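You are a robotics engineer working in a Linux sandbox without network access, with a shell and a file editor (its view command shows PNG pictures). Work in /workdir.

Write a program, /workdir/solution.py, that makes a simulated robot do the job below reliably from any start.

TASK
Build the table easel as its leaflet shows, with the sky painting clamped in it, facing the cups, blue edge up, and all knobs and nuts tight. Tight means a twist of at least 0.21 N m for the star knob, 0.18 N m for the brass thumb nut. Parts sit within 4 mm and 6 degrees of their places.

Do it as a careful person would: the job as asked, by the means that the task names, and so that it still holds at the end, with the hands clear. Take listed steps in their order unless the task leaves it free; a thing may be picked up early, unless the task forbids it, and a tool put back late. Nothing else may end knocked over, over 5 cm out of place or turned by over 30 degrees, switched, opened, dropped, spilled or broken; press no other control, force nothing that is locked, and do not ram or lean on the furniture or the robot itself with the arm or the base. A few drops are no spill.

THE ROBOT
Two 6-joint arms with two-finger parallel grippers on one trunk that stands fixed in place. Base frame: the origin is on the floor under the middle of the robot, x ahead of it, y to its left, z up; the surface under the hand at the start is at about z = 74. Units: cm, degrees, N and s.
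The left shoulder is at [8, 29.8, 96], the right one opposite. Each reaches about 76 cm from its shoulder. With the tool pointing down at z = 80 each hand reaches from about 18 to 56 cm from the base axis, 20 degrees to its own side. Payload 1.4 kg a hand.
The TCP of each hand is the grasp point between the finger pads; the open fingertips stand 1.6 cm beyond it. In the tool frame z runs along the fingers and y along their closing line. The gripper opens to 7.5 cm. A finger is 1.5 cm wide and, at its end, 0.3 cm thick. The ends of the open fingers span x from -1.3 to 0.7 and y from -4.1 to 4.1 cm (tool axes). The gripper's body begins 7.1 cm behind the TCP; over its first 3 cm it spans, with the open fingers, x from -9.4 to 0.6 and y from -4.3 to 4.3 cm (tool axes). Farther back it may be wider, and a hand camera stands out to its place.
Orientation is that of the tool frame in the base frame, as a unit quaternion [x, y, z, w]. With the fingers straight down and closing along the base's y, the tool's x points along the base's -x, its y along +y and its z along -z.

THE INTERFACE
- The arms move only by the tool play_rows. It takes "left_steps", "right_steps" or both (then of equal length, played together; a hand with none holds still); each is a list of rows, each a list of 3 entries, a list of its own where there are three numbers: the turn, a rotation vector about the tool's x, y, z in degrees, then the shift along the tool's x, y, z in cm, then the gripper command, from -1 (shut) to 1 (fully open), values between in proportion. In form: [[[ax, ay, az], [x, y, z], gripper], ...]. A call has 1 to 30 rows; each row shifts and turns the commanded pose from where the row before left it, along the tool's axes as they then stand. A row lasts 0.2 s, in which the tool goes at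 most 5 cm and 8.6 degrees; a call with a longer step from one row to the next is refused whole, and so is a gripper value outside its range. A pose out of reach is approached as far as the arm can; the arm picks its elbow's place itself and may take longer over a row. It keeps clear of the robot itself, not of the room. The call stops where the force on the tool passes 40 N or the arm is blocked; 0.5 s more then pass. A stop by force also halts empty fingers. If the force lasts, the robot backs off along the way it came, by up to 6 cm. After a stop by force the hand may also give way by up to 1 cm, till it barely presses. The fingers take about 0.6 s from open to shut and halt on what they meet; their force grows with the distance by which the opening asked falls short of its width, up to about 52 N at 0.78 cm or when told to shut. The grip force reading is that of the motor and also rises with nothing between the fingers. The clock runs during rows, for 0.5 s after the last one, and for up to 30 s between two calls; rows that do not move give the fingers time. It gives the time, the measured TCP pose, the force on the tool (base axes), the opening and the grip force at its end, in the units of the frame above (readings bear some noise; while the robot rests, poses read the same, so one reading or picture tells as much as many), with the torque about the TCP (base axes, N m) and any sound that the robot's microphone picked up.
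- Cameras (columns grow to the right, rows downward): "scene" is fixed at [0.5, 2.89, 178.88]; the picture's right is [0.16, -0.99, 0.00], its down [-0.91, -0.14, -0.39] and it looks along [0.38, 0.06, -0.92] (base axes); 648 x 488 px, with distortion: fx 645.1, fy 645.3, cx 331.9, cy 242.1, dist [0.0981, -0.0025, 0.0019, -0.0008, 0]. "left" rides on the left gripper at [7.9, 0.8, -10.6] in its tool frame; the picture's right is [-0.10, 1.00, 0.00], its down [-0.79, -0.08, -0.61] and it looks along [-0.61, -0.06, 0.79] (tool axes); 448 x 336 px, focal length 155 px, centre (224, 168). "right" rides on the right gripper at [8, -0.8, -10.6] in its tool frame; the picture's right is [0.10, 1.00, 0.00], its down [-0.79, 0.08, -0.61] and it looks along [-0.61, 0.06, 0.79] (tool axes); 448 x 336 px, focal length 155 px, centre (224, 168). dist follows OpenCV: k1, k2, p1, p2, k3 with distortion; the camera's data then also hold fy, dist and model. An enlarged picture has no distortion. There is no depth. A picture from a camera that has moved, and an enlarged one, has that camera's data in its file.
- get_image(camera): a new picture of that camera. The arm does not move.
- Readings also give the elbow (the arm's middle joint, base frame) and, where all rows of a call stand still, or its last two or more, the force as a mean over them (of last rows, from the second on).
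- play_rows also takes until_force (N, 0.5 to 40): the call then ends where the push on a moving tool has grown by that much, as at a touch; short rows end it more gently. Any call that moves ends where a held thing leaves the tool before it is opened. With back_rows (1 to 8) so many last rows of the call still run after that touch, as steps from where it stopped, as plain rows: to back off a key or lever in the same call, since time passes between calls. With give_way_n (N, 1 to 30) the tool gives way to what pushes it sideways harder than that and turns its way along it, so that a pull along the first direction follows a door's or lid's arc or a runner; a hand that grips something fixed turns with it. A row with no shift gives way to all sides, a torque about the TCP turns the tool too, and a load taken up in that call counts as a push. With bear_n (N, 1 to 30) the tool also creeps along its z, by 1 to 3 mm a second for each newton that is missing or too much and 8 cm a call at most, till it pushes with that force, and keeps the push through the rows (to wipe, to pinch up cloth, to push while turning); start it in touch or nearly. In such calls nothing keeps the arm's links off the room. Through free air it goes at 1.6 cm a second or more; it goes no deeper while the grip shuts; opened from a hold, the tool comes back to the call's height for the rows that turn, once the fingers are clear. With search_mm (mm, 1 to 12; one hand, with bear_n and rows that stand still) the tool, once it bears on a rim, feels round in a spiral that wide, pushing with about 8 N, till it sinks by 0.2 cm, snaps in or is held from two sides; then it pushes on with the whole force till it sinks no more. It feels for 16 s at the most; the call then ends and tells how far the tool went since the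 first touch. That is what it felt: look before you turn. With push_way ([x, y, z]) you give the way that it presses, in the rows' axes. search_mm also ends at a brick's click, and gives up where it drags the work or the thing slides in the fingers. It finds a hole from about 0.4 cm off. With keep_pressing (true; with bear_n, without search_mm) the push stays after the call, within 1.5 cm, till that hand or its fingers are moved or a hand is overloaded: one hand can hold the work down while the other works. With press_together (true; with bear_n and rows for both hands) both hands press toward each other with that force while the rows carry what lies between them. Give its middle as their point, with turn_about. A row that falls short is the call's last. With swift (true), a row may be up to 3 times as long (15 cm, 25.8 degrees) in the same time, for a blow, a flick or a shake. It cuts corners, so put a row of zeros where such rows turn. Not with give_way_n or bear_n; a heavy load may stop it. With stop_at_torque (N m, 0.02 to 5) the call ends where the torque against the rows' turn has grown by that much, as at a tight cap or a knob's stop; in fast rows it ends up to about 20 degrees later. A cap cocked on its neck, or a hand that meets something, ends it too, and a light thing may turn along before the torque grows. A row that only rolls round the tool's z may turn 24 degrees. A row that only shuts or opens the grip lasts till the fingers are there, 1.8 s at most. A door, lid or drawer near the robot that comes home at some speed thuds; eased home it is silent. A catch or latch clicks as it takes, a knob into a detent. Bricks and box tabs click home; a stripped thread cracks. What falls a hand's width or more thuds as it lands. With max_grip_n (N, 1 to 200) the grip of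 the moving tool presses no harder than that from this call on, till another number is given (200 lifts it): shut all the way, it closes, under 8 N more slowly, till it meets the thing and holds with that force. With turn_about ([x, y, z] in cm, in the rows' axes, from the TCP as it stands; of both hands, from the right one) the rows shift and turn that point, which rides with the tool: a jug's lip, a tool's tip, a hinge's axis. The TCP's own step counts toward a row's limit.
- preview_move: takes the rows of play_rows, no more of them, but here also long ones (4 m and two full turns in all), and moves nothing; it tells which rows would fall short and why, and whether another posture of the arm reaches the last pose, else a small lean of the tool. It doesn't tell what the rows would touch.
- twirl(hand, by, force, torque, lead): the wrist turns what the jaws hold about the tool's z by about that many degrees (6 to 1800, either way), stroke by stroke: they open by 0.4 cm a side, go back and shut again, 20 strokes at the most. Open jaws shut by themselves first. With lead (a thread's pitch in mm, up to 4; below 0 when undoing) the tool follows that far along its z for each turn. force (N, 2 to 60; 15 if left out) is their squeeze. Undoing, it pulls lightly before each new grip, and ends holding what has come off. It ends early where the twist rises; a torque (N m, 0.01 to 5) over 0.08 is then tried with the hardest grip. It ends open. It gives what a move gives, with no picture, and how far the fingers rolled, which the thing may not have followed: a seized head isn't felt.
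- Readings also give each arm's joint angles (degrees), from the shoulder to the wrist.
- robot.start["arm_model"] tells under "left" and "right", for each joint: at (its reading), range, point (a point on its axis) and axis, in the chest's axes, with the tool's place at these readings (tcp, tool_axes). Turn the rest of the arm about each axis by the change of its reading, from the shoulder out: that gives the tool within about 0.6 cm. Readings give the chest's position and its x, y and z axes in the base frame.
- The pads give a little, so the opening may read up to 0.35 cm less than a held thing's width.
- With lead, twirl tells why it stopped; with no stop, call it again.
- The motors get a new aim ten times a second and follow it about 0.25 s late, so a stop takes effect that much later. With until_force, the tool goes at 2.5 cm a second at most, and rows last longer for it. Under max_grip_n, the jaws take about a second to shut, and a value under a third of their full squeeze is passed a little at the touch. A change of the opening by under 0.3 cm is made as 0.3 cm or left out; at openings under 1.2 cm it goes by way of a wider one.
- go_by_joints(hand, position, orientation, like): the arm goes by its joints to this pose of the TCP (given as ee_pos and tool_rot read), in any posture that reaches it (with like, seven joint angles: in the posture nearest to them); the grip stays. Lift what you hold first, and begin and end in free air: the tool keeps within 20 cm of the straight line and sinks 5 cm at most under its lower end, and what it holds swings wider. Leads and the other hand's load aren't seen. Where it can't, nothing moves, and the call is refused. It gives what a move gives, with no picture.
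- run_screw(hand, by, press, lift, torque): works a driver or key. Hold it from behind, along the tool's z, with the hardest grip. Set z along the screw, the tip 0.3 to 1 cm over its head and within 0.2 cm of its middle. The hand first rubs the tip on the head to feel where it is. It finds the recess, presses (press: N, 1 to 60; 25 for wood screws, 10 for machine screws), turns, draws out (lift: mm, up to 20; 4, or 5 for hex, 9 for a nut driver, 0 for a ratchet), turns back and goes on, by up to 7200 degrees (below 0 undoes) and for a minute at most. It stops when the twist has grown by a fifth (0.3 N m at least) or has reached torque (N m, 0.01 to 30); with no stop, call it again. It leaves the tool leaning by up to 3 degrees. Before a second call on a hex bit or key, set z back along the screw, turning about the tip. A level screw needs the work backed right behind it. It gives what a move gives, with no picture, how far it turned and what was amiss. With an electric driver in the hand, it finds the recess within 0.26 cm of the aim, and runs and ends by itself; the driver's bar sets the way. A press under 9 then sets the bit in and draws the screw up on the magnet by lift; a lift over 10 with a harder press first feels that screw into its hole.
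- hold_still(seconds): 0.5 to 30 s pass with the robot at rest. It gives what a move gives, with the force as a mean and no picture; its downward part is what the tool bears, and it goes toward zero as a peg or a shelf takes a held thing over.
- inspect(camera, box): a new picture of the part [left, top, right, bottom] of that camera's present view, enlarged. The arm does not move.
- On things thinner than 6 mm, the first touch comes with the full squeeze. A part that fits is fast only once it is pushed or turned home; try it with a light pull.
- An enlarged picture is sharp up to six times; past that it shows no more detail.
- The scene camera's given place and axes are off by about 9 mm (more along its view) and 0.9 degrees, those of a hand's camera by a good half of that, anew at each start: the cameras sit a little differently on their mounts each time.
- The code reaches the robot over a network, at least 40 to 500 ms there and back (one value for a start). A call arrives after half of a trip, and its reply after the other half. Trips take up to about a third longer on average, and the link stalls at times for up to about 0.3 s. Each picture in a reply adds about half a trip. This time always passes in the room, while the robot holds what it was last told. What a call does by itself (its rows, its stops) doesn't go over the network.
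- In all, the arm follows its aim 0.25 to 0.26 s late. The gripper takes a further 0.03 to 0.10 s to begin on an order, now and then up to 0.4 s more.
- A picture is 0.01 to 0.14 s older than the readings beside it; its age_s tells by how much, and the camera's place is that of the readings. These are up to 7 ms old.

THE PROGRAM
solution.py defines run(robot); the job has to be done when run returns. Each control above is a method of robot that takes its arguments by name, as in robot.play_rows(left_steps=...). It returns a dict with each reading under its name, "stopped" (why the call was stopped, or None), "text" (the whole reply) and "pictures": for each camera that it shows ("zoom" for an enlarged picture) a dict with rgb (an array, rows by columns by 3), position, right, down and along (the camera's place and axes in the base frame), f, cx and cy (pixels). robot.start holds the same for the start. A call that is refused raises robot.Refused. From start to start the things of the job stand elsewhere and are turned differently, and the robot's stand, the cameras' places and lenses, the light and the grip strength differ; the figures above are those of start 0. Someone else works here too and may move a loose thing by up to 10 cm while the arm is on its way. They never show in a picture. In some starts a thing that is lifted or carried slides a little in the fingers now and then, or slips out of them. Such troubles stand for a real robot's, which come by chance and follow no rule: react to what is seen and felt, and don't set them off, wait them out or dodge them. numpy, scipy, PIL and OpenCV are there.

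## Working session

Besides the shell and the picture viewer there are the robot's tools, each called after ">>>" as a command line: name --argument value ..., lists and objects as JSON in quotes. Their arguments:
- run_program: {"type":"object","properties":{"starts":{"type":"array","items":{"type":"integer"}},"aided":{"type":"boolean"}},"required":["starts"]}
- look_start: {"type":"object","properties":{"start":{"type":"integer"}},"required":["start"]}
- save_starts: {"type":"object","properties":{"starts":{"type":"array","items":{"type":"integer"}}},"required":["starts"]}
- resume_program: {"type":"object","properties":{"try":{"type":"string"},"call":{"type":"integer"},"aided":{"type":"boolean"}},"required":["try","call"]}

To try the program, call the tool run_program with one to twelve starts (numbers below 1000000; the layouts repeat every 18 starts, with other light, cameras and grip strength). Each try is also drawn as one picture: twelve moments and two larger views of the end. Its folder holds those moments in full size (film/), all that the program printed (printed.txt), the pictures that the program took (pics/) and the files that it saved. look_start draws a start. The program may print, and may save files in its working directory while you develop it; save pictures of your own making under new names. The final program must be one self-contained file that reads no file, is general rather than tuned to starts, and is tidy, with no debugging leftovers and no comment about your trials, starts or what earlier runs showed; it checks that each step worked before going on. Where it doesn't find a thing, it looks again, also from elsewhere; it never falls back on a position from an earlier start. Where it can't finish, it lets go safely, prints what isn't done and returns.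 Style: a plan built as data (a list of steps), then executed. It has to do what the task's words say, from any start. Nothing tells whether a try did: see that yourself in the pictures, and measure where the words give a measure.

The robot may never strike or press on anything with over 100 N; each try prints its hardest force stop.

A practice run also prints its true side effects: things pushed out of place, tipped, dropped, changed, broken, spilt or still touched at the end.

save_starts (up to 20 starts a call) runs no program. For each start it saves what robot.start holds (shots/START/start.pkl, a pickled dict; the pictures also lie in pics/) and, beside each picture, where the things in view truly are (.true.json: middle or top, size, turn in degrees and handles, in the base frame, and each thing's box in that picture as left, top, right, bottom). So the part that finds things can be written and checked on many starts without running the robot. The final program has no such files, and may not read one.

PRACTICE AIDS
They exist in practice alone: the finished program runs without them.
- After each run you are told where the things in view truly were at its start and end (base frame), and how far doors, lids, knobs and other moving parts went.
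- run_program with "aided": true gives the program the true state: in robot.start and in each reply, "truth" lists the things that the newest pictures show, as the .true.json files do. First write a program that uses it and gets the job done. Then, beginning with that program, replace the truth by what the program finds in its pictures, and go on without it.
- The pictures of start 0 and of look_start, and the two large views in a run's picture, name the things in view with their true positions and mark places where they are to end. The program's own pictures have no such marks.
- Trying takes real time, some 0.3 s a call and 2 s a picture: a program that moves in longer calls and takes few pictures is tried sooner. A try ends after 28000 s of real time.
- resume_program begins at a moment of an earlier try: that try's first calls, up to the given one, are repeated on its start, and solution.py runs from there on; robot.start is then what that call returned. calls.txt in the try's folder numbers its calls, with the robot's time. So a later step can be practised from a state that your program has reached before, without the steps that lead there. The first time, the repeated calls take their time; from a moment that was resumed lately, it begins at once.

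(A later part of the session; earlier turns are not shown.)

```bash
        arm, held, start, end = self.best_stroke(seat, part)
        note("stroke", arm.side, fmt(held.pose), start, end)
        bearing = heading(self.base.T)

        def ready(up=0.0):
            return self.site(seat, self.out_of(seat, part) + up) @ turn(Z, start) @ held.pose

        self.engage(arm)
        self.open(arm, held.opening)
        self.travel(arm, ready(2.5))
        self.look(arm, reach_of(part, 2), self.base)
        self.close_in(arm, ready, lambda: self.look(arm, reach_of(part, 3), self.base, False), 0.15, 1)
        stops, turned = 0, 0.0
        for _ in range(int(3600 / (start - end)) + 6):
            out, before = self.out_of(seat, part), heading(self.base.T)
            near = out < 0.2 or turned > 1650
            self.clasp(arm, part, held)
            press, drop = (0.3 if near else 0.0), (start - end) / 3200
            stopped = self.swing(arm, seat, held.pose, (out, out - press, out - press - drop), (start, end),
                                 3.0 if stops else 5.0 if near else 13.0, stop_at_torque=TWIST[seat.kind] + 0.1 * (not near))
            reached = end + wrap(heading(inv(self.site(seat)) @ part.T) - end - 120) + 120
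            turned += start - reached
            out = max(0.0, out - (start - reached) / 3200)
            self.release(arm, self.base, self.site(seat, out), play(0, (0.02, 0.02, 0.06)))
            self.jolt(0.4)
            self.swing(arm, seat, held.pose, (out, out, out), (reached, start), 18.0)
            self.look(arm, reach_of(part, 3), self.base, False)
            dragged = wrap(before - heading(self.base.T))
            note("turned", round(turned), round(start - reached), "out %.2f" % self.out_of(seat, part), "dragged %.1f" % dragged,
                 stopped and stopped[:70], fmt(inv(ready()) @ arm.tool.T), fmt(self.base.T))
            low = self.out_of(seat, part) < 0.25
            if low and (dragged > 5 or stopped and stops and start - reached < 35):
                note("tight", name, truths(self, seat.kind))
                return self.withdraw(arm)
            stops = stops + 1 if stopped and low else 0
            if gap_between(arm.tool.T, ready())[0] > 0.15:
                self.settle(arm, ready(), close=0.15)
        self.withdraw(arm)
        raise Trouble("the %s does not get tight" % name)

    # -- ending

    def stand_clear(self):
        for arm in self.arms:
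            self.park(arm)


TWIST = {"knob": 0.27, "nut": 0.25}
E
cat > src/z_run.py <<'E'


# ---------------------------------------------------------------- the plan

UPPER_WORKS = ["right upright", "left upright", "right peg", "left peg", "ledge", "painting", "top clamp", "head rail",
               "left nut", "right nut", "left cup", "right cup"]
PLAN = [
    ("survey",),
    ("mount", "foot beam"),
    ("mount", "left knob"), ("tighten", "left knob"),
    ("mount", "right knob"), ("tighten", "right knob"),
    ("face_easel", UPPER_WORKS), ("lay_ready", UPPER_WORKS),
    ("mount", "right upright"), ("mount", "left upright"),
    ("mount", "right peg"), ("mount", "left peg"),
    ("mount", "ledge"),
    ("mount", "painting"),
    ("mount", "top clamp"),
    ("mount", "head rail"),
    ("mount", "left nut"), ("tighten", "left nut"),
    ("mount", "right nut"), ("tighten", "right nut"),
    ("mount", "left cup"), ("mount", "right cup"),
    ("stand_clear",),
]
TRIES = 5


def attempt(builder, step):
    """Carry out one step of the plan, with some new tries; returns what kept it from being done, if anything."""
    trouble = None
    for _ in range(TRIES):
        try:
            if isinstance(trouble, Lost):
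                builder.find_again(trouble.body)
            getattr(builder, step[0])(*step[1:])
            return None
        except (Trouble, builder.robot.Refused) as error:
            trouble = error
            note("TROUBLE", step[0], error)
    return trouble


def run(robot):
    builder = begin(robot)
    for k, step in enumerate(PLAN):
        if not checkpoint(builder, k, step):
            continue
        trouble = attempt(builder, step)
        if trouble:
            print("Not done:", step, trouble)
            return
    print("done")
E
python - <<'E'
p='/workdir/dbg.py'; s=open(p).read()
a=s.index("def checkpoint"); b=s.index("def restore")
s=s[:a]+'''RESUME = None; UPTO = 99
def checkpoint(w, k, step):
    if RESUME and k < RESUME[1] or k > UPTO: return False
    _P(open("state_%s.pkl" % k, "wb")).dump((_C[0], w)); say("STEP", k, *step[:1], step[1] if len(step) > 1 and isinstance(step[1], str) else "", "cpu %.0f real %.0f" % (_time.process_time(), _time.time() - _T0))
    return True
def begin(robot):
    return restore(robot, "/workdir/runs/%s/state_%d.pkl" % RESUME) if RESUME else Builder(Rec(robot))
'''+s[b:]
a=s.index("def truths")
s=s[:a]+'''def truths(w, kind):
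    return [(t["centre"], t["yaw"], t["tilt"]) for t in w.reply.get("truth", []) if NAMES.get(t["name"]) in (kind, "base")]
'''
s=s.replace('''    else:
        say(what, *a)''','''    elif what != "try":
        say(what, *a)''')
open(p,'w').write(s)
E
cat > mk.sh <<'E'
#!/bin/bash
cd /workdir; { cat src/[a-y]_*.py dbg.py src/z_run.py; echo; echo "$1"; cat wrap.py; } > solution.py; python -m py_compile solution.py
E
cat > wrap.py <<'E'
_run = run
def run(robot):
    try: _run(robot)
    except Exception: say(traceback.format_exc()); print(traceback.format_exc()[-400:])
    say("END cpu %.0f real %.0f" % (_time.process_time(), _time.time() - _T0))
E
./mk.sh; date
```

```text
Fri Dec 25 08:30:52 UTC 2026
```

```bash
cd /workdir && ls && wc -l src/*.py && cat mk.sh && cat wrap.py && cat dbg.py
```

```text
__pycache__
all21.sh
bak
dbg.py
dev.py
dimfit.py
dims.py
exp1.py
exp2.py
exp3.py
exp4.py
exp5.py
exp6.py
exp7.py
exp8.py
exp_collect.py
exp_fing.py
exp_plat.py
exp_shape.py
exp_zoom.py
fake.py
lg.sh
mk.sh
mont.py
pics
replay.py
runs
shots
solution.py
src
start0
surv.py
t1.py
t10.py
t11.py
t12.py
t13.py
t14.py
t15.py
t16.py
t17.py
t18.py
t19.py
t2.py
t20.py
t21.py
t22.py
t23.py
t3.py
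t4.py
t5.py
t6.py
t7.py
t8.py
t9.py
tmp
wrap.py
   156 src/a_geom.py
   142 src/b_shape.py
    82 src/c_parts.py
   225 src/d_view.py
   153 src/e_arm.py
    72 src/f_plan.py
   179 src/g_find.py
   227 src/h_shop.py
   102 src/i_scout.py
   133 src/j_grasp.py
   196 src/k_carry.py
   339 src/l_build.py
    51 src/z_run.py
  2057 total
#!/bin/bash
cd /workdir; { cat src/[a-y]_*.py dbg.py src/z_run.py; echo; echo "$1"; cat wrap.py; } > solution.py; python -m py_compile solution.py
_run = run
def run(robot):
    try: _run(robot)
    except Exception: say(traceback.format_exc()); print(traceback.format_exc()[-400:])
    say("END cpu %.0f real %.0f" % (_time.process_time(), _time.time() - _T0))
import pickle, time as _time, traceback
_LOG = open("log.txt", "w"); _N = [0]; _T0 = _time.time(); _NOW = [0]
np.set_printoptions(precision=2, suppress=True, linewidth=200)
def say(*a):
    print("%4.0f #%d" % (_NOW[0], _C[0]), *a, file=_LOG, flush=True)
def _draw(view, bodies, screens):
    im = view.rgb.copy()
    for b in bodies:
        P, D = view.visible(b, screens)
        if len(P) == 0: continue
        U, N, _, Q = view.normals(b.T, P, D); o, w = view.edges_near(U, N, 2)
        for u, oo, ww in zip(U, o, w):
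            cv2.circle(im, (int(u[0] * 16), int(u[1] * 16)), 10, (0, 255, 255) if ww > 0 and abs(oo) < 1 else (255, 0, 0), -1, cv2.LINE_AA, 4)
    return im
def note(what, *a):
    if what == "play":
        side, n, options, r = a; _NOW[0] = r["time"]
        extra = " | ".join(l for l in r["text"].split("\n") if l and not l.startswith(("time", "left_", "right_", "chest", "truth", "left joints", "right joints")))[:300]
        say("  play", side[0], n, options or "", np.array(r[side + "_ee_pos"]), "F", r[side + "_wrist_force"], "M", r[side + "_torque"], "gap", r[side + "_finger_gap"], extra)
    elif what == "study":
        views, shares, shop = a; _N[0] += 1
        say("  study", _N[0], " ".join("%s %.2f/%d" % (b.kind, s, n) for b, (s, n) in shares.items()))
        scr = shop.screens(); ims = [_draw(v, list(shares), scr) for v in views]
        h = max(i.shape[0] for i in ims)
        cv2.imwrite("v%03d.jpg" % _N[0], np.hstack([np.pad(i, ((0, h - len(i)), (0, 0), (0, 0))) for i in ims])[..., ::-1])
    elif what != "try":
        say(what, *a)
NAMES = {'easel base': 'base', 'foot beam': 'beam', 'star knob': 'knob', 'easel upright': 'upright', 'ledge peg': 'peg', 'canvas ledge': 'ledge', 'sky painting': 'painting', 'top clamp': 'clamp', 'head rail': 'rail', 'brass thumb nut': 'nut', 'dipper cup': 'cup'}
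def truth_pose(t):
    T = on_table(t['centre'][0], t['centre'][1], t['yaw'])
    if t['name'] == 'easel upright': T = T @ shift(0, -13.1, .9) @ turn(X, -90)
    if t['name'] == 'sky painting': T = T @ shift(z=.8)
    return T
def fmt(T):
    return "%s %s" % (T[:3, 3].round(2), np.degrees(log3(T[:3, :3])).round(1))
class Rec:
    """logs replies so that a run can be replayed offline"""
    def __init__(self, robot):
        self.robot, self.start, self.Refused = robot, robot.start, robot.Refused
        self.f = open("replies.pkl", "wb"); self.save("start", {}, robot.start)
    def save(self, name, k, r):
        r = dict(r); r["pictures"] = {c: dict(p, rgb=cv2.imencode(".png", p["rgb"])[1]) for c, p in (r.get("pictures") or {}).items()}
        pickle.dump((name, k, r), self.f); self.f.flush()
    def __getattr__(self, name):
        def call(**k):
            r = getattr(self.robot, name)(**k); self.save(name, k, r); _C[0] += 1; return r
        return call
_C = [0]
import sys, types, os
def _expose():
    m = sys.modules.setdefault(__name__, types.ModuleType(__name__)); m.__dict__.update(globals())
class _P(pickle.Pickler):
    def persistent_id(self, o):
        if isinstance(o, Shape):
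            return next((k for k, s in SHAPES.items() if s is o), None)
        return "robot" if isinstance(o, Rec) else None
    def reducer_override(self, o):
        if isinstance(o, type) and globals().get(o.__name__) is o: return (eval, ("__import__('builtins')._G[%r]" % o.__name__,))
        return NotImplemented
RESUME = None; UPTO = 99
def checkpoint(w, k, step):
    if RESUME and k < RESUME[1] or k > UPTO: return False
    _P(open("state_%s.pkl" % k, "wb")).dump((_C[0], w)); say("STEP", k, *step[:1], step[1] if len(step) > 1 and isinstance(step[1], str) else "", "cpu %.0f real %.0f" % (_time.process_time(), _time.time() - _T0))
    return True
def begin(robot):
    return restore(robot, "/workdir/runs/%s/state_%d.pkl" % RESUME) if RESUME else Builder(Rec(robot))
def restore(robot, path):
    import builtins; builtins._G = globals()
    rec = Rec(robot)
    class U(pickle.Unpickler):
        def persistent_load(self, k): return rec if k == "robot" else SHAPES[k]
    _C[0], w = U(open(path, "rb")).load()
    return w
def truths(w, kind):
    return [(t["centre"], t["yaw"], t["tilt"]) for t in w.reply.get("truth", []) if NAMES.get(t["name"]) in (kind, "base")]
```

```bash
cd /workdir && cat src/a_geom.py src/b_shape.py src/c_parts.py
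```

```text
import collections
import itertools
import math

import cv2
import numpy as np
from scipy.ndimage import binary_opening, distance_transform_edt, map_coordinates
from scipy.spatial import ConvexHull
from scipy.spatial.transform import Rotation

TABLE = 74.0
X, Y, Z = np.eye(3)


# ---------------------------------------------------------------- poses (4 x 4, cm)

def unit(v):
    v = np.asarray(v, float)
    return v / (np.linalg.norm(v, axis=-1, keepdims=True) + 1e-12)


def pose(R=None, p=(0, 0, 0)):
    T = np.eye(4)
    if R is not None:
        T[:3, :3] = R
    T[:3, 3] = p
    return T


def shift(x=0.0, y=0.0, z=0.0):
    return pose(None, (x, y, z))


def exp3(v):
    return cv2.Rodrigues(np.asarray(v, float))[0]


def log3(R):
    return Rotation.from_matrix(R).as_rotvec()


def turn(axis, degrees, about=(0, 0, 0)):
    R = exp3(np.asarray(axis, float) * math.radians(degrees))
    return pose(R, np.asarray(about, float) - R @ np.asarray(about, float))


def inv(T):
    return pose(T[:3, :3].T, -T[:3, :3].T @ T[:3, 3])


def apply(T, P):
    return np.asarray(P, float) @ T[:3, :3].T + T[:3, 3]


def twist(v):
    """The pose of a small step: three turns (rad), then three shifts."""
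    return pose(exp3(v[:3]), v[3:])


def untwist(T):
    return np.r_[log3(T[:3, :3]), T[:3, 3]]


def gap_between(A, B):
    """Distance (cm) and angle (degrees) between two poses."""
    v = untwist(inv(A) @ B)
    return float(np.linalg.norm(v[3:])), math.degrees(np.linalg.norm(v[:3]))


def blend(A, B, s):
    return A @ twist(s * untwist(inv(A) @ B))


def heading(T):
    return math.degrees(math.atan2(T[1, 0], T[0, 0]))


def lean(T):
    return math.degrees(math.acos(np.clip(T[2, 2], -1, 1)))


def wrap(degrees, period=360.0):
    return (degrees + period / 2) % period - period / 2


def box_corners(lo, hi):
    return np.array(list(itertools.product(*zip(lo, hi))))


def on_table(x, y, yaw=0.0):
    return shift(x, y, TABLE) @ turn(Z, yaw)


DOWN = pose(np.diag([-1.0, 1.0, -1.0]))


def tool_at(p, yaw=0.0, pitch=0.0, sway=0.0):
    """The tool at p, turned by yaw about the vertical, its fingers swung forward by pitch and sideways by sway."""
    return shift(*p) @ turn(Z, yaw) @ turn(X, sway) @ turn(Y, -pitch) @ DOWN


# ---------------------------------------------------------------- the arm's kinematics

SIDE = {"left": 1.0, "right": -1.0}
CHEST = np.array([0.0, 0.0, 96.0])
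UPPER, FORE, WRIST, HAND = 26.4, (24.5, 6.0), 7.4, (4.4, 16.63)
LIMITS = np.array([[-145.0, 145.0], [-88, 118], [24, 175], [-88, 88], [-88, 88], [-118, 118]])


def spin(i, degrees):
    c, s = math.cos(math.radians(degrees)), math.sin(math.radians(degrees))
    T = np.eye(4)
    j, k = (i + 1) % 3, (i + 2) % 3
    T[j, j], T[j, k], T[k, j], T[k, k] = c, -s, s, c
    return T


def links(side, q):
    """The frames of the six joints and of the tool. Both arms count their angles the same way here."""
    F = [shift(*(CHEST + (6, 30 * SIDE[side], 0))) @ spin(2, q[0])]
    F.append(F[-1] @ shift(x=2) @ spin(1, q[1]))
    F.append(F[-1] @ shift(z=UPPER) @ spin(1, q[2] - 90))
    F.append(F[-1] @ shift(FORE[0], 0, FORE[1]) @ spin(1, q[3] - 90))
    F.append(F[-1] @ shift(z=-WRIST) @ spin(0, q[4]))
    F.append(F[-1] @ spin(2, q[5]))
    F.append(F[-1] @ shift(-HAND[0], 0, -HAND[1]) @ DOWN)
    return F


def forward(side, q):
    return links(side, q)[-1]


def inverse(side, T):
    """The elbow-up joint angles of tool poses; the limits are not checked, and the arm is straight for one too far."""
    R = T[..., :3, :3] @ DOWN[:3, :3]
    w = T[..., :3, 3] + R @ (HAND[0], 0, HAND[1]) - CHEST - (6, 30 * SIDE[side], 0)
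    q0 = np.arctan2(w[..., 1], w[..., 0])
    c, s = np.cos(q0)[..., None], np.sin(q0)[..., None]
    ahead, aside = c * R[..., 0, :] + s * R[..., 1, :], c * R[..., 1, :] - s * R[..., 0, :]
    pitch = np.arctan2(ahead[..., 2], R[..., 2, 2])
    r = np.hypot(w[..., 0], w[..., 1]) - 2 + WRIST * np.sin(pitch)
    z = w[..., 2] + WRIST * np.cos(pitch)
    fore = math.hypot(*FORE)
    bend = np.arccos(np.clip((r * r + z * z - UPPER ** 2 - fore ** 2) / (2 * UPPER * fore), -1, 1))
    q1 = np.arctan2(r, z) - np.arctan2(fore * np.sin(bend), UPPER + fore * np.cos(bend))
    q2 = bend + math.atan2(FORE[1], FORE[0])
    q4, q5 = -np.arcsin(np.clip(aside[..., 2], -1, 1)), np.arctan2(aside[..., 0], aside[..., 1])
    return np.degrees(np.stack([q0, q1, q2, (pitch - q1 - q2) % (2 * np.pi) - np.pi, q4, q5], -1))


def slack(q):
    """Degrees left to a joint limit, to the stretched elbow, or till the wrist is over the shoulder."""
    a = np.radians(np.cumsum(q[..., 1:4], -1))
    ahead = UPPER * np.sin(a[..., 0]) + FORE[0] * np.sin(a[..., 1]) - FORE[1] * np.cos(a[..., 1]) + WRIST * np.sin(a[..., 2])
    return np.minimum(np.minimum(q - LIMITS[:, 0], LIMITS[:, 1] - q).min(-1), 3 * (ahead - 6))


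# ---------------------------------------------------------------- models of the things

class Shape:
    """Convex solids, which hide and obstruct, and the edges that a camera can see on them."""

    STEP = 0.15

    def __init__(self):
        self.solids, self.barrels, self.corners = [], [], np.zeros((0, 3))
        self.points, self.tangents, self.clouds = np.zeros((0, 3)), np.zeros((0, 3)), {}

    def solid(self, corners):
        corners = np.asarray(corners, float)
        planes = np.unique(np.round(ConvexHull(corners).equations, 5), axis=0)
        middle = (corners.min(0) + corners.max(0)) / 2
        self.solids.append((planes, middle, np.linalg.norm(corners - middle, axis=1).max(), corners))
        self.corners = np.vstack([self.corners, corners])
        return self

    def trace(self, points, tangents):
        self.points = np.vstack([self.points, points])
        self.tangents = np.vstack([self.tangents, unit(tangents)])
        return self

    def line(self, *path):
        for a, b in zip(np.array(path[:-1], float), np.array(path[1:], float)):
            n = max(1, round(np.linalg.norm(b - a) / self.STEP))
            self.trace(a + ((np.arange(n) + 0.5) / n)[:, None] * (b - a), np.tile(b - a, (n, 1)))
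        return self

    def frame(self, xs, ys, z):
        return self.line(*[(xs[i], ys[j], z) for i, j in ((0, 0), (1, 0), (1, 1), (0, 1), (0, 0))])

    def ring(self, middle, radius, u=X, v=Y):
        a = np.linspace(0, 2 * np.pi, max(16, round(2 * np.pi * radius / self.STEP)), endpoint=False)[:, None]
        return self.trace(middle + radius * (np.cos(a) * u + np.sin(a) * v), np.cos(a) * v - np.sin(a) * u)

    def box(self, xs, ys, zs):
        return self.solid(list(itertools.product(xs, ys, zs)))

    def block(self, xs, ys, zs):
        for x, y in itertools.product(xs, ys):
            self.line((x, y, zs[0]), (x, y, zs[1]))
        return self.frame(xs, ys, zs[0]).frame(xs, ys, zs[1]).box(xs, ys, zs)

    def bar(self, xs, section):
        """A straight piece along x with the given outline in y and z."""
        for x in xs:
            self.line(*[(x, y, z) for y, z in section + section[:1]])
        for y, z in section:
            self.line((xs[0], y, z), (xs[1], y, z))
        return self

    def cylinder(self, x, y, zs, radii, sides=14):
        a = np.linspace(0, 2 * np.pi, sides, endpoint=False)
        return self.solid([(x + r * np.cos(t), y + r * np.sin(t), z) for z, r in zip(zs, radii) for t in a])

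    def barrel(self, x, y, zs, radius, top_radius=None):
        radii = (radius, top_radius or radius)
        self.barrels.append((x, y, zs, radii))
        return self.cylinder(x, y, zs, radii)

    def outline(self, eye):
        """Edge points and their directions, with the flanks of round pieces as they appear from eye."""
        P, D = [self.points], [self.tangents]
        for x, y, zs, radii in self.barrels:
            far = math.hypot(eye[0] - x, eye[1] - y)
            if far > 1.3 * max(radii):
                n = max(2, round((zs[1] - zs[0]) / self.STEP))
                s = (np.arange(n) + 0.5) / n
                r = radii[0] + s * (radii[1] - radii[0])
                for way in (-1, 1):
                    a = math.atan2(eye[1] - y, eye[0] - x) + way * math.acos(radii[0] / far)
                    P.append(np.c_[x + r * math.cos(a), y + r * math.sin(a), zs[0] + s * (zs[1] - zs[0])])
                    D.append(np.tile(unit(P[-1][-1] - P[-1][0]), (n, 1)))
        return np.vstack(P), np.vstack(D)

    def cloud(self, spacing):
        """Points all over the solids' surface."""
        if spacing in self.clouds:
            return self.clouds[spacing]
        P = []
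        for *_, corners in self.solids:
            for a, b, c in corners[ConvexHull(corners).simplices]:
                n = math.ceil(2 * np.linalg.norm([a - b, b - c, c - a], axis=1).max() / spacing)
                i, j = (k.reshape(-1, 1) / n for k in np.triu_indices(n + 1))
                P.append(a + (j - i) * (b - a) + i * (c - a))
        P = np.vstack([self.corners] + P)
        first = np.unique(np.floor(P / spacing + 0.37), axis=0, return_index=True)[1]
        return self.clouds.setdefault(spacing, np.unique(np.vstack([self.corners, P[first]]).round(3), axis=0))

    def hides(self, eye, P, inset):
        """Which of the points lie behind a solid, seen from eye."""
        hidden = np.zeros(len(P), bool)
        ray = P - eye
        length = np.linalg.norm(ray, axis=1) + 1e-9
        for planes, middle, radius, _ in self.solids:
            along = np.clip(ray @ (middle - eye) / length, 0, length)
            near = np.flatnonzero(np.linalg.norm(eye + ray * (along / length)[:, None] - middle, axis=1) < radius + 0.5)
            if len(near):
                start = planes[:, :3] @ eye + planes[:, 3] + inset
                rate = ray[near] @ planes[:, :3].T + 1e-12
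                cross = -start / rate
                enter = np.where(rate < 0, cross, 0).max(1)
                hidden[near] |= np.maximum(enter, 0) < np.minimum(np.where(rate > 0, cross, 1).min(1), 1)
        return hidden

    def distance(self, P):
        """A lower bound of each point's distance from the solids."""
        return np.min([(P @ planes[:, :3].T + planes[:, 3]).max(1) for planes, *_ in self.solids], axis=0)


def both(v, about=0.0):
    return about - v, about + v


class Body:
    """A shape at a pose, which may ride on another body."""

    def __init__(self, kind, shape, local, parent=None):
        self.kind, self.shape, self.local, self.parent = kind, shape, local, parent

    @property
    def T(self):
        return self.local if self.parent is None else self.parent.T @ self.local

    def place(self, T):
        self.local = T if self.parent is None else inv(self.parent.T) @ T

    def attach(self, parent):
        T = self.T
        self.parent = parent
        self.place(T)

    def bounds(self):
        corners = apply(self.T, self.shape.corners)
        return corners.min(0), corners.max(0)

    def chain(self):
        return [self] + (self.parent.chain() if self.parent else [])


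# Each part's origin is the middle of its underside, x runs along it and its front is -y.
BOARD, BEAM, SOCKET = 2.0, 3.6, 3.6
STUD_X, STUD_Y, STUD_TOP = 10.0, 3.75, 7.0
POST_X, POST_TOP, POST_TIP, CROSS_HOLE = 5.0, 23.8, 26.2, 5.2
PEG_SHANK, PEG_LENGTH = 2.6, 4.9
WELL_X, WELL_Y, WELL_DEPTH = 7.0, -4.0, 1.2
LEDGE, LEDGE_Y, CLAMP_Y = 2.2, 1.1, 1.0


def part_shapes():
    base = Shape().block(both(12.5), both(7.25), (0.05, BOARD - 0.03))
    beam = Shape().block(both(12), both(2), (0, BEAM))
    ledge = Shape().bar(both(10.5), [(2.8, 0), (2.8, LEDGE), (-1.8, LEDGE), (-1.8, 3.97), (-2.8, 3.97), (-2.8, 0)])
    ledge.box(both(10.5), both(2.8), (0, LEDGE)).box(both(10.5), (-2.8, -1.8), (0, 3.97))
    clamp = Shape().bar(both(7.5), [(2.9, 0), (2.9, 2.3), (-2.9, 2.3), (-2.9, 0), (-2.25, 0), (-2.25, 0.7), (2.25, 0.7), (2.25, 0)])
    clamp.box(both(7.5), both(2.9), (0.7, 2.3)).box(both(7.5), (-2.9, -2.25), (0, 0.7)).box(both(7.5), (2.25, 2.9), (0, 0.7))
    rail = Shape().block(both(6.8), both(1.2), (0, 1.2))
    post = Shape().block(both(0.9), both(0.9), (0.1, 22.9)).frame(both(0.6), both(0.6), POST_TOP)
    post.solid([(a * w, b * w, z) for a in (-1, 1) for b in (-1, 1) for w, z in ((0.9, 22.9), (0.6, POST_TOP))])
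    post.barrel(0, 0, (POST_TOP, POST_TIP - 0.1), 0.3).ring((0, 0, POST_TIP - 0.1), 0.28)
    for k in (-1, 1):
        base.barrel(k * STUD_X, STUD_Y, (BOARD, STUD_TOP - 0.15), 0.39).ring((k * STUD_X, STUD_Y, STUD_TOP - 0.15), 0.37)
        base.ring((k * WELL_X, WELL_Y, BOARD - 0.03), 2.12)
        beam.ring((k * STUD_X, 0, BEAM), 0.5).frame(both(0.93, k * POST_X), both(0.93), BEAM)
        ledge.frame(both(0.93, k * POST_X), both(0.93, LEDGE_Y), LEDGE)
        clamp.frame(both(0.93, k * POST_X), both(0.93, CLAMP_Y), 2.3)
        rail.ring((k * POST_X, 0, 1.2), 0.56)
        post.ring((0, k * 0.9, CROSS_HOLE), 0.41, X, Z)
        for j in (-1, 1):
            post.line((k * 0.9, j * 0.9, 22.9), (k * 0.6, j * 0.6, POST_TOP))
    peg = Shape().barrel(0, 0, (0, 0.25), 0.27, 0.39).barrel(0, 0, (0.25, PEG_SHANK), 0.39).ring((0, 0, 0.01), 0.27)
    peg.barrel(0, 0, (PEG_SHANK, PEG_LENGTH - 0.05), 0.7).ring((0, 0, PEG_SHANK), 0.7).ring((0, 0, PEG_LENGTH - 0.04), 0.66)
    cup = Shape().barrel(0, 0, (0, 3.3), 2.04, 2.07).ring((0, 0, 3.36), 2.17).ring((0, 0, 0.03), 2.04)
    nut = Shape().barrel(0, 0, (0.6, 1.4), 1.28).barrel(0, 0, (0, 0.6), 0.73)
    nut.ring((0, 0, 0.6), 1.28).ring((0, 0, 1.4), 1.28).ring((0, 0, 1.5), 0.31)
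    knob = Shape().barrel(0, 0, (0.48, 1.45), 1.5).barrel(0, 0, (0, 0.48), 0.8)
    knob.ring((0, 0, 0.48), 1.5).ring((0, 0, 1.5), 1.47).ring((0, 0, 1.5), 0.4)
    painting = Shape().block(both(8.97), both(0.89), (0, 12.97))
    return {"base": base, "beam": beam, "knob": knob, "upright": post, "peg": peg, "ledge": ledge,
            "painting": painting, "clamp": clamp, "rail": rail, "nut": nut, "cup": cup}


SHAPES = part_shapes()


def finger_shape(way):
    """One finger in the tool's axes, its pad at y = 0."""
    def piece(*corners):
        return shape.solid([(x, way * y, z) for x, ys, z in corners for y in ys])

    shape = Shape()
    shape.line(*[(x, way * y, z) for x, y, z in ((0.74, 2.28, -5.0), (0.72, 0.75, -1.29), (0.7, 0.27, 1.46), (0.62, 0.04, 1.55),
                                                 (-0.34, 0, 1.36), (-1.59, 0.01, 0.08), (-4.66, 0.21, -3.3))])
    piece((0.7, (0, 0.28), 1.55), (-0.35, (0, 0.25), 1.4), (0.72, (0, 0.75), -1.3), (-2.85, (0.1, 0.6), -1.3))
    piece((0.72, (0, 0.75), -1.3), (-2.85, (0.1, 0.6), -1.3), (0.74, (0.2, 2.2), -4.6), (-6.2, (0.2, 2.0), -4.6))
    piece((0.75, (0.2, 2.7), -4.6), (-9.5, (0.2, 2.7), -4.6), (0.75, (-0.5, 2.7), -7.1), (-9.5, (-0.5, 2.7), -7.1))
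    return shape


def hand_shape():
    hand = Shape().box((-9.4, 0.75), both(4.3), (-9.0, -5.7)).box((-9.4, -6.8), both(1.7), (-11.6, -9.0))
    return hand.cylinder(-HAND[0], 0, (-19.5, -9.0), (3.1, 3.1), 10)


def lens_shape(mount):
    """The hand's camera and its boom, in the tool's axes."""
    cube = apply(mount, list(itertools.product(both(1.3), both(1.3), (-2.8, -0.3))))
    return Shape().solid(cube).solid([apply(mount, (0, 0, -1.6)) * (k, k, 1) + (0, y, z) for k in (0, 1)
                                      for y in both(0.7) for z in both(0.7)])


FINGERS = {way: finger_shape(way) for way in (-1, 1)}
HAND_SHAPE = hand_shape()
LIMBS = [Shape().cylinder(0, 0, (-14, 4.5), (5, 5), 8),
         Shape().box(both(3), both(3.2), (0, 20)).box(both(3.8), both(4.2), (18, 30.2)),
         Shape().box((-3.5, 6), both(4.2), (-3.5, 9.5)).box((5, 24.5), both(3), (3, 9)),
         Shape().box((-3, 6), both(3.8), (-3.2, 3.2)).box((3, 10.3), both(3.2), (-10.6, -2)),
         Shape().box(both(3.2), both(3.2), (-3, 3))]
STAND = Shape().box((-14, 16.25), both(43.3), (79.5, 85.8)).cylinder(-4.4, 0.6, (83, 150), (4.5, 4.5), 8)
STAND.line((16.25, -43, 79.5), (16.25, 43, 79.5)).line((8, -43.3, 85.8), (16.25, -43.3, 85.8), (16.25, 43.3, 85.8), (8, 43.3, 85.8))
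```

```bash
cd /workdir && cat src/d_view.py src/e_arm.py
```

```text
# ---------------------------------------------------------------- fitting models to pictures

def picture_pose(picture):
    R = np.c_[picture["right"], picture["down"], picture["along"]]
    return pose(Rotation.from_matrix(R).as_matrix(), picture["position"])


class View:
    """A picture with the body that took it."""

    def __init__(self, picture, camera):
        self.camera, self.rgb = camera, np.ascontiguousarray(picture["rgb"])
        self.f = np.array([picture["f"], picture.get("fy", picture["f"])])
        self.centre = np.array([picture["cx"], picture["cy"]]) - 0.5
        self.size = np.array(self.rgb.shape[1::-1])
        if picture.get("dist") is not None:
            K = np.array([[self.f[0], 0, self.centre[0]], [0, self.f[1], self.centre[1]], [0, 0, 1]])
            self.rgb = cv2.undistort(self.rgb, K, np.asarray(picture["dist"], float))
        tone = cv2.GaussianBlur(np.sqrt(self.rgb.astype(np.float32) + 8), (0, 0), 0.8)
        self.gx = cv2.Scharr(tone, -1, 1, 0) / 32
        self.gy = cv2.Scharr(tone, -1, 0, 1) / 32
        self.grain = max(0.03, float(np.median(np.linalg.norm(self.gx, axis=2))))
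        self.charts, self.robot = {}, []

    def project(self, Q):
        """Pixels of points given in the camera's axes."""
        return Q[..., :2] / np.maximum(Q[..., 2:], 1e-3) * self.f + self.centre

    def pixels(self, P):
        return self.project(apply(inv(self.camera.T), P))

    def inside(self, U, border=3):
        return np.all((U >= border) & (U <= self.size - 1 - border), axis=-1)

    def rays(self, U):
        return np.concatenate([(U - self.centre) / self.f, np.ones(U.shape[:-1] + (1,))], -1) @ self.camera.T[:3, :3].T

    def ground(self, U, z):
        """Where the rays of these pixels meet the level z."""
        eye, rays = self.camera.T[:3, 3], self.rays(np.asarray(U, float))
        return eye + rays * ((z - eye[2]) / np.minimum(rays[..., 2:], -1e-3))

    def hidden(self, P, screens, owner=None):
        eye, hidden = self.camera.T[:3, 3], np.zeros(len(P), bool)
        camera = inv(self.camera.T)
        U = self.project(apply(camera, P))
        for body in screens:
            if body.kind == "lens" and body.parent is self.camera.parent:
                continue
            T = body.T
            Q = apply(camera @ T, body.shape.corners)
            V = self.project(Q)
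            if Q[:, 2].max() < 0 or Q[:, 2].min() > 1 and ((V.min(0) > U.max(0) + 5) | (V.max(0) < U.min(0) - 5)).any():
                continue
            back = inv(T)
            inset = 0.06 if body is owner else -0.15 if body.kind == "robot" else 0.03
            hidden |= body.shape.hides(apply(back, eye), apply(back, P), inset)
        return hidden

    def normals(self, T, P, D):
        """Pixels, unit normals and foreshortening of the edge points of a body at T."""
        M = inv(self.camera.T) @ T
        Q, E = apply(M, P), D @ M[:3, :3].T
        way = E[:, :2] - Q[:, :2] * (E[:, 2:] / np.maximum(Q[:, 2:], 1e-3))
        return self.project(Q), unit(np.c_[-way[:, 1], way[:, 0]]), np.linalg.norm(way, axis=1), Q

    def visible(self, body, screens, spacing=3.0):
        """The body's edge points that this picture can show, thinned out to a few pixels apart."""
        T = body.T
        P, D = body.shape.outline(apply(inv(T), self.camera.T[:3, 3]))
        U, N, length, Q = self.normals(T, P, D)
        keep = np.flatnonzero(self.inside(U) & (Q[:, 2] > 2) & (length > 0.2))
        if len(keep):
            stride = np.cumsum(Shape.STEP * length[keep] * self.f[0] / Q[keep, 2] / spacing).astype(int)
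            keep = keep[np.r_[True, np.diff(stride) > 0]]
            keep = keep[~self.hidden(apply(T, P[keep]), [body] + [s for s in screens + self.robot if s is not body], body)]
        return P[keep], D[keep]

    def response(self, U, N):
        """How strongly the colour changes across the normals N (and not along them), in units of the grain."""
        at = U.astype(np.float32)
        gx, gy = (cv2.remap(g, at[..., 0], at[..., 1], cv2.INTER_LINEAR) for g in (self.gx, self.gy))
        nx, ny = N[:, None, 0, None], N[:, None, 1, None]
        across = np.linalg.norm(gx * nx + gy * ny, axis=2)
        return np.maximum(across - 0.7 * np.linalg.norm(gy * nx - gx * ny, axis=2), 0) / self.grain

    def edginess(self, U, N, blur):
        """How much of an edge across N there is within about blur pixels of U: up to 1, and near 0 in clutter."""
        blur = min((1.2, 2.0, 3.0, 4.5, 6.5), key=lambda level: abs(level - blur))
        if blur not in self.charts:
            angles = np.arange(8) * np.pi / 8
            across = [np.linalg.norm(self.gx * math.cos(t) + self.gy * math.sin(t), axis=2) for t in angles]
            charts = [np.maximum(across[k] - 0.8 * across[k - 4], 0) / self.grain for k in range(8)]
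            disc = cv2.getStructuringElement(cv2.MORPH_ELLIPSE, (2 * int(blur * 0.8) + 1,) * 2)
            charts = np.array([cv2.GaussianBlur(cv2.dilate(c / (c + 6), disc), (0, 0), 0.55 * blur) for c in charts])
            self.charts[blur] = np.pad(120 * (charts - 0.7 * charts.mean(0)), ((0, 0), (1, 1), (1, 1))).astype(np.int8)
        at = np.clip(U + 1.5, 0, self.size + 1).astype(int)
        way = np.round(np.arctan2(N[..., 1], N[..., 0]) * 8 / np.pi).astype(int) % 8
        return self.charts[blur][way, at[..., 1], at[..., 0]] / np.float32(120)

    def edges_near(self, U, N, reach):
        """For each point, the offset along its normal to the likeliest edge, and that edge's weight."""
        steps = np.arange(-math.ceil(reach) - 1, math.ceil(reach) + 2, dtype=float)
        line = U[:, None] + steps[None, :, None] * N[:, None]
        side = 1.2 * np.c_[-N[:, 1], N[:, 0]][:, None]
        S = (self.response(line - side, N) + self.response(line, N) + self.response(line + side, N)) / 3
        mid = S[:, 1:-1]
        peaks = np.where((mid >= S[:, :-2]) & (mid > S[:, 2:]) & (mid > 1.6), mid / (mid + 5), 0)
        best = (peaks * np.exp(-0.7 * (steps[1:-1] / reach) ** 2)).argmax(1)
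        rows = np.arange(len(U))
        a, b, c = S[rows, best], S[rows, best + 1], S[rows, best + 2]
        offset = steps[best + 1] + np.clip(0.5 * (a - c) / np.minimum(a - 2 * b + c, -1e-6), -0.5, 0.5)
        return offset, np.minimum(peaks[rows, best] * 1.8, 1.0)

    def support(self, body, screens):
        """The share of the body's visible edge points that the picture confirms, and their number."""
        P, D = self.visible(body, screens)
        if len(P) < 4:
            return 0.0, 0
        U, N, _, Q = self.normals(body.T, P, D)
        tolerance = np.clip(0.07 * self.f[0] / np.median(Q[:, 2]), 1.0, 3.0)
        offset, weight = self.edges_near(U, N, tolerance + 0.5)
        return float(np.mean((weight > 0) & (np.abs(offset) < tolerance))), len(P)


def play(turns=(0, 0, 0), shifts=(0, 0, 0)):
    """How far a body may be off: turns (degrees) and shifts (cm) along its parent's axes, as columns."""
    sigma = np.r_[np.radians(np.broadcast_to(turns, 3)), np.broadcast_to(shifts, 3)]
    return np.diag(sigma)[:, sigma > 0]


def pivot_of(body):
    """A held thing turns about the grasp point, all else about its own origin (given in the parent's axes)."""
    return np.zeros(3) if body.parent is not None and body.parent.kind == "tool" else body.local[:3, 3]


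def nudged(local, pivot, step):
    return shift(*pivot) @ twist(step) @ shift(*-pivot) @ local


def pixel_rates(view, body, P, free):
    """How the pixels of a body's points move with the free numbers (points x 2 x numbers)."""
    C, world = view.camera.T, apply(body.T, P)
    Q = apply(inv(C), world)
    depth = np.maximum(Q[:, 2], 1.0)[:, None, None]
    slope = (C[:3, :2].T - Q[:, :2, None] / depth * C[:3, 2]) * view.f[:, None] / depth
    J = np.zeros((len(P), 2, next(iter(free.values())).shape[1]))
    for sign, chain in ((1, body.chain()), (-1, view.camera.chain())):
        for node in chain:
            if node in free:
                frame = node.parent.T if node.parent else np.eye(4)
                arm = (world - apply(frame, pivot_of(node)))[:, None]
                rates = np.concatenate([np.cross(arm, slope) @ frame[:3, :3], slope @ frame[:3, :3]], 2)
                J += sign * (rates.reshape(-1, 6) @ free[node]).reshape(J.shape)
    return J


def rough_fit(seen, free, rng):
    """Search the widest directions of the doubt by trial, where it is too wide for following the nearest edges."""
    keep = 500 / max(500, sum(len(item[2]) for item in seen))
    sets = []
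    for view, body, P, D in seen:
        some = rng.random(len(P)) < max(keep, 20 / len(P))
        U, N, *_ = view.normals(body.T, P[some], D[some])
        sets.append((view, U, N, pixel_rates(view, body, P[some], free)))
    J = np.concatenate([item[3] for item in sets])
    _, sizes, ways = np.linalg.svd(J.reshape(-1, J.shape[2]) / math.sqrt(len(J)), full_matrices=False)
    sizes, ways = sizes[:7], ways[:7]
    if sizes[0] < 2.0:
        return np.zeros(J.shape[2])
    count = min(4000, 150 * len(sizes) ** 2)
    trials, blur = np.r_[np.zeros((1, len(sizes))), 1.25 * rng.normal(size=(count, len(sizes)))], min(6.0, max(1.5, sizes[0] / 2.5))
    while True:
        scores = -0.004 * (trials ** 2).sum(1)
        for view, U, N, rates in sets:
            scores += view.edginess(U + np.einsum("pik,tk->tpi", rates @ ways.T, trials), N, blur).sum(1) / len(J)
        trials = trials[np.argsort(-scores)[:25]]
        if blur < 1.3:
            return trials[0] @ ways
        near = np.repeat(trials, count // 100, 0)
        trials = np.r_[trials, near + rng.normal(size=near.shape) * np.minimum(0.7, 0.6 * blur / sizes)]
        blur = max(1.2, blur * 0.65)


def fit(views, targets, free, screens, reaches=(4, 3, 2.5, 2, 1.5), rng=None):
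    """Move the free bodies till the targets' edges lie on those in the views.

    free tells each body's step for a common row of numbers, each of which is expected to be about 1 in size.
    Returns these numbers and their covariance."""
    def move():
        for body, basis in free.items():
            body.local = nudged(*first[body], basis @ a)

    def sight():
        seen = [(view, body, *view.visible(body, screens)) for view in views for body in targets]
        return [item for item in seen if len(item[2]) >= 4]

    first = {body: (body.local, pivot_of(body)) for body in free}
    n = next(iter(free.values())).shape[1]
    a, H = np.zeros(n), np.eye(n)
    seen = sight()
    if seen and rng is not None:
        a = rough_fit(seen, free, rng)
        move()
    for k, reach in enumerate(reaches):
        if k == 2 or (k == 0 and a.any()):
            seen = sight()
        terms = []
        for view, body, P, D in seen:
            U, N, *_ = view.normals(body.T, P, D)
            offset, weight = view.edges_near(U, N, reach)
            terms.append((offset, weight * view.inside(U, 1), np.einsum("pi,pik->pk", N, pixel_rates(view, body, P, free))))
        if not terms:
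            break
        r, w, J = (np.concatenate(part) for part in zip(*terms))
        step = np.zeros(n)
        for scale in (0.8, 0.5, 0.35, 0.3):
            W = w / (1 + ((r - J @ step) / (scale * reach)) ** 2) ** 2 / (0.6 + 0.25 * reach) ** 2
            H = J.T @ (J * W[:, None]) + np.eye(n)
            step = np.linalg.solve(H, J.T @ (W * r) - a)
        a = a + step
        move()
    return a, np.linalg.inv(H)


# ---------------------------------------------------------------- an arm as it truly stands

JOINT_AXES = (2, 1, 1, 1, 0, 2)
WEIGHTS = ((1, (0, 0, 15), 1.3), (2, (14, 0, 5), 1.0), (3, (4, 0, -4), 0.5), (6, (-4, 0, -9), 0.8))
ERRORS, PASSING = 28, slice(22, 28)
FINGER_CLOUDS = {way: FINGERS[way].cloud(0.8) for way in FINGERS}
LIMB_CLOUDS = {2: LIMBS[2].cloud(3.0), 3: LIMBS[3].cloud(2.2)}


def error_terms(F):
    """How the tool is turned and shifted from its reading by one standard deviation of each of the arm's errors.

    They are: the joints' zeros, their sag, the hand's seat, the stand's, and a rest that passes as the arm moves."""
    R, p = F[6][:3, :3], F[6][:3, 3]
    axes = np.array([frame[:3, k] for frame, k in zip(F, JOINT_AXES)])
    origins = np.array([frame[:3, 3] for frame in F[:6]])
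    J = np.r_[axes.T, np.cross(axes, p - origins).T]
    centres = np.array([apply(F[i], c) for i, c, _ in WEIGHTS])
    borne = np.triu(np.ones((4, 4))) * [mass for *_, mass in WEIGHTS]
    arms = borne @ centres - borne.sum(1)[:, None] * origins[1:5]
    torques = 0.098 * (arms[:, 0] * axes[1:5, 1] - arms[:, 1] * axes[1:5, 0])
    return np.hstack([J * math.radians(1.7), J[:, 1:5] * torques * np.radians([0.3, 0.3, 1, 1]),
                      np.kron(np.diag([math.radians(1.5), 0.35]), R), play(1.0, 0.35), play(0.25, 0.12)])


class Arm:
    """One arm: its readings, what is known of their errors, and its bodies."""

    def __init__(self, side, mount):
        self.side, self.mount, self.errors = side, mount, np.zeros(ERRORS)
        self.reading, self.aim, self.gap, self.grip = np.eye(4), np.eye(4), 7.5, 1.0
        self.load, self.grasp = None, None
        self.tool = Body("tool", None, np.eye(4))
        self.camera = Body("camera", None, mount, self.tool)
        self.fingers = [Body("robot", FINGERS[way], np.eye(4), self.tool) for way in (-1, 1)]
        self.hand = [Body("robot", HAND_SHAPE, np.eye(4), self.tool), Body("lens", lens_shape(mount), np.eye(4), self.tool)]
        self.limbs = [Body("robot", shape, np.eye(4)) for shape in LIMBS]
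        self.hand_cloud = np.vstack([body.shape.cloud(1.3) for body in self.hand])

    @property
    def q(self):
        return inverse(self.side, self.reading)

    def bodies(self):
        return self.fingers + self.hand + self.limbs

    def tool_of(self, F):
        return nudged(F[6], F[6][:3, 3], error_terms(F) @ self.errors)

    def update(self):
        F = links(self.side, self.q)
        self.tool.local = self.tool_of(F)
        for way, finger in zip((-1, 1), self.fingers):
            finger.local = shift(y=way * self.gap / 2)
        for limb, frame in zip(self.limbs, F):
            limb.local = frame

    def joints_for(self, T, rounds=2):
        """The joint readings with which the tool is truly at T."""
        aim, q = T, inverse(self.side, T)
        for _ in range(rounds):
            aim = aim @ inv(self.tool_of(links(self.side, q))) @ T
            q = inverse(self.side, aim)
        return q

    def room(self, qs, gap, obstacles, load=None, floor=TABLE):
        """The least clearance (cm) of the arm, and of points that it carries, over these postures."""
        fingers = np.vstack([FINGER_CLOUDS[way] + (0, way * gap / 2, 0) for way in (-1, 1)])
        carried = np.vstack([fingers, self.hand_cloud] + ([] if load is None else [load]))
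        pad = np.r_[0.06 * (1.55 - fingers[:, 2]), np.full(len(self.hand_cloud), 0.5), np.zeros(0 if load is None else len(load)),
                    np.full(sum(map(len, LIMB_CLOUDS.values())), 0.5)]
        clouds, least = [], 9.0
        for q in qs:
            F = links(self.side, q)
            hand = apply(self.tool_of(F), carried)
            clouds += [hand] + [apply(F[i], cloud) for i, cloud in LIMB_CLOUDS.items()]
            for i in range(3):
                least = min(least, LIMBS[i].distance(apply(inv(F[i]), hand[len(fingers)::3])).min() + 1.0)
        return min(least, clearance(np.vstack(clouds), obstacles, np.tile(pad, len(qs)), floor))


def distances(P, obstacles):
    """How far each point keeps from the obstacles; from 3.5 cm on, all is one."""
    d = np.full(len(P), 3.5)
    low, high = P.min(0) - 3.5, P.max(0) + 3.5
    for body in obstacles:
        lo, hi = body.bounds()
        if np.all(lo < high) and np.all(hi > low):
            near = np.flatnonzero(P[:, 2] < hi[2] + 3.5)
            for k in (0, 1):
                near = near[np.abs(P[near, k] - (lo[k] + hi[k]) / 2) < (hi[k] - lo[k]) / 2 + 3.5]
            if len(near):
                d[near] = np.minimum(d[near], body.shape.distance(apply(inv(body.T), P[near])))
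    return d


def clearance(P, obstacles, pad=0.0, floor=TABLE):
    """How far the points keep from the floor level and the obstacles, less their pads."""
    return float((np.minimum(distances(P, obstacles), P[:, 2] - floor) - pad).min())


class Doubt:
    """The joint covariance of all that is estimated: poses of bodies and errors of arms."""

    def __init__(self):
        self.spans, self.P = {}, np.zeros((0, 0))

    def reset(self, key, basis):
        if key not in self.spans:
            self.spans[key] = slice(len(self.P), len(self.P) + len(basis))
            self.P = np.pad(self.P, (0, len(basis)))
        self.P[self.spans[key]] = self.P[:, self.spans[key]] = 0
        self.widen(key, basis)

    def widen(self, key, basis):
        self.P[self.spans[key], self.spans[key]] += basis @ basis.T

    def widen_together(self, bases):
        """Widen the doubt of several bodies by steps that they take in common."""
        rows = [k for key in bases for k in range(len(self.P))[self.spans[key]]]
        steps = np.array([step for basis in bases.values() for step in basis])
        self.P[np.ix_(rows, rows)] += steps @ steps.T if rows else 0

    def fade(self, arm, keep):
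        """The passing part of an arm's error is renewed as the arm moves."""
        rows = np.arange(len(self.P))[self.spans[arm]][PASSING]
        arm.errors[PASSING] *= keep
        self.P[rows] *= keep
        self.P[:, rows] *= keep
        self.P[rows, rows] += 1 - keep ** 2

    def freedom(self, bodies, arms):
        """The steps of these bodies and of the arms' tools for a row of unit numbers, and the whole state's steps."""
        A = np.zeros((len(bodies) + len(arms), 6, len(self.P)))
        for rows, key in zip(A, bodies + arms):
            rows[:, self.spans[key]] = error_terms(links(key.side, key.q)) if key in arms else np.eye(6)
        A = A.reshape(-1, len(self.P))
        sizes, ways = np.linalg.eigh(A @ self.P @ A.T)
        sizes, ways = np.sqrt(sizes[sizes > 1e-10]), ways[:, sizes > 1e-10]
        steps = (ways * sizes).reshape(-1, 6, len(sizes))
        return dict(zip(bodies + [arm.tool for arm in arms], steps)), self.P @ A.T @ ways / sizes

    def accept(self, gain, a, spread):
        change = gain @ a
        self.P -= gain @ (np.eye(len(a)) - spread) @ gain.T
        for key, span in self.spans.items():
            if isinstance(key, Arm):
                key.errors += change[span]
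                key.update()
            else:
                key.local = nudged(key.local, pivot_of(key), change[span])
```

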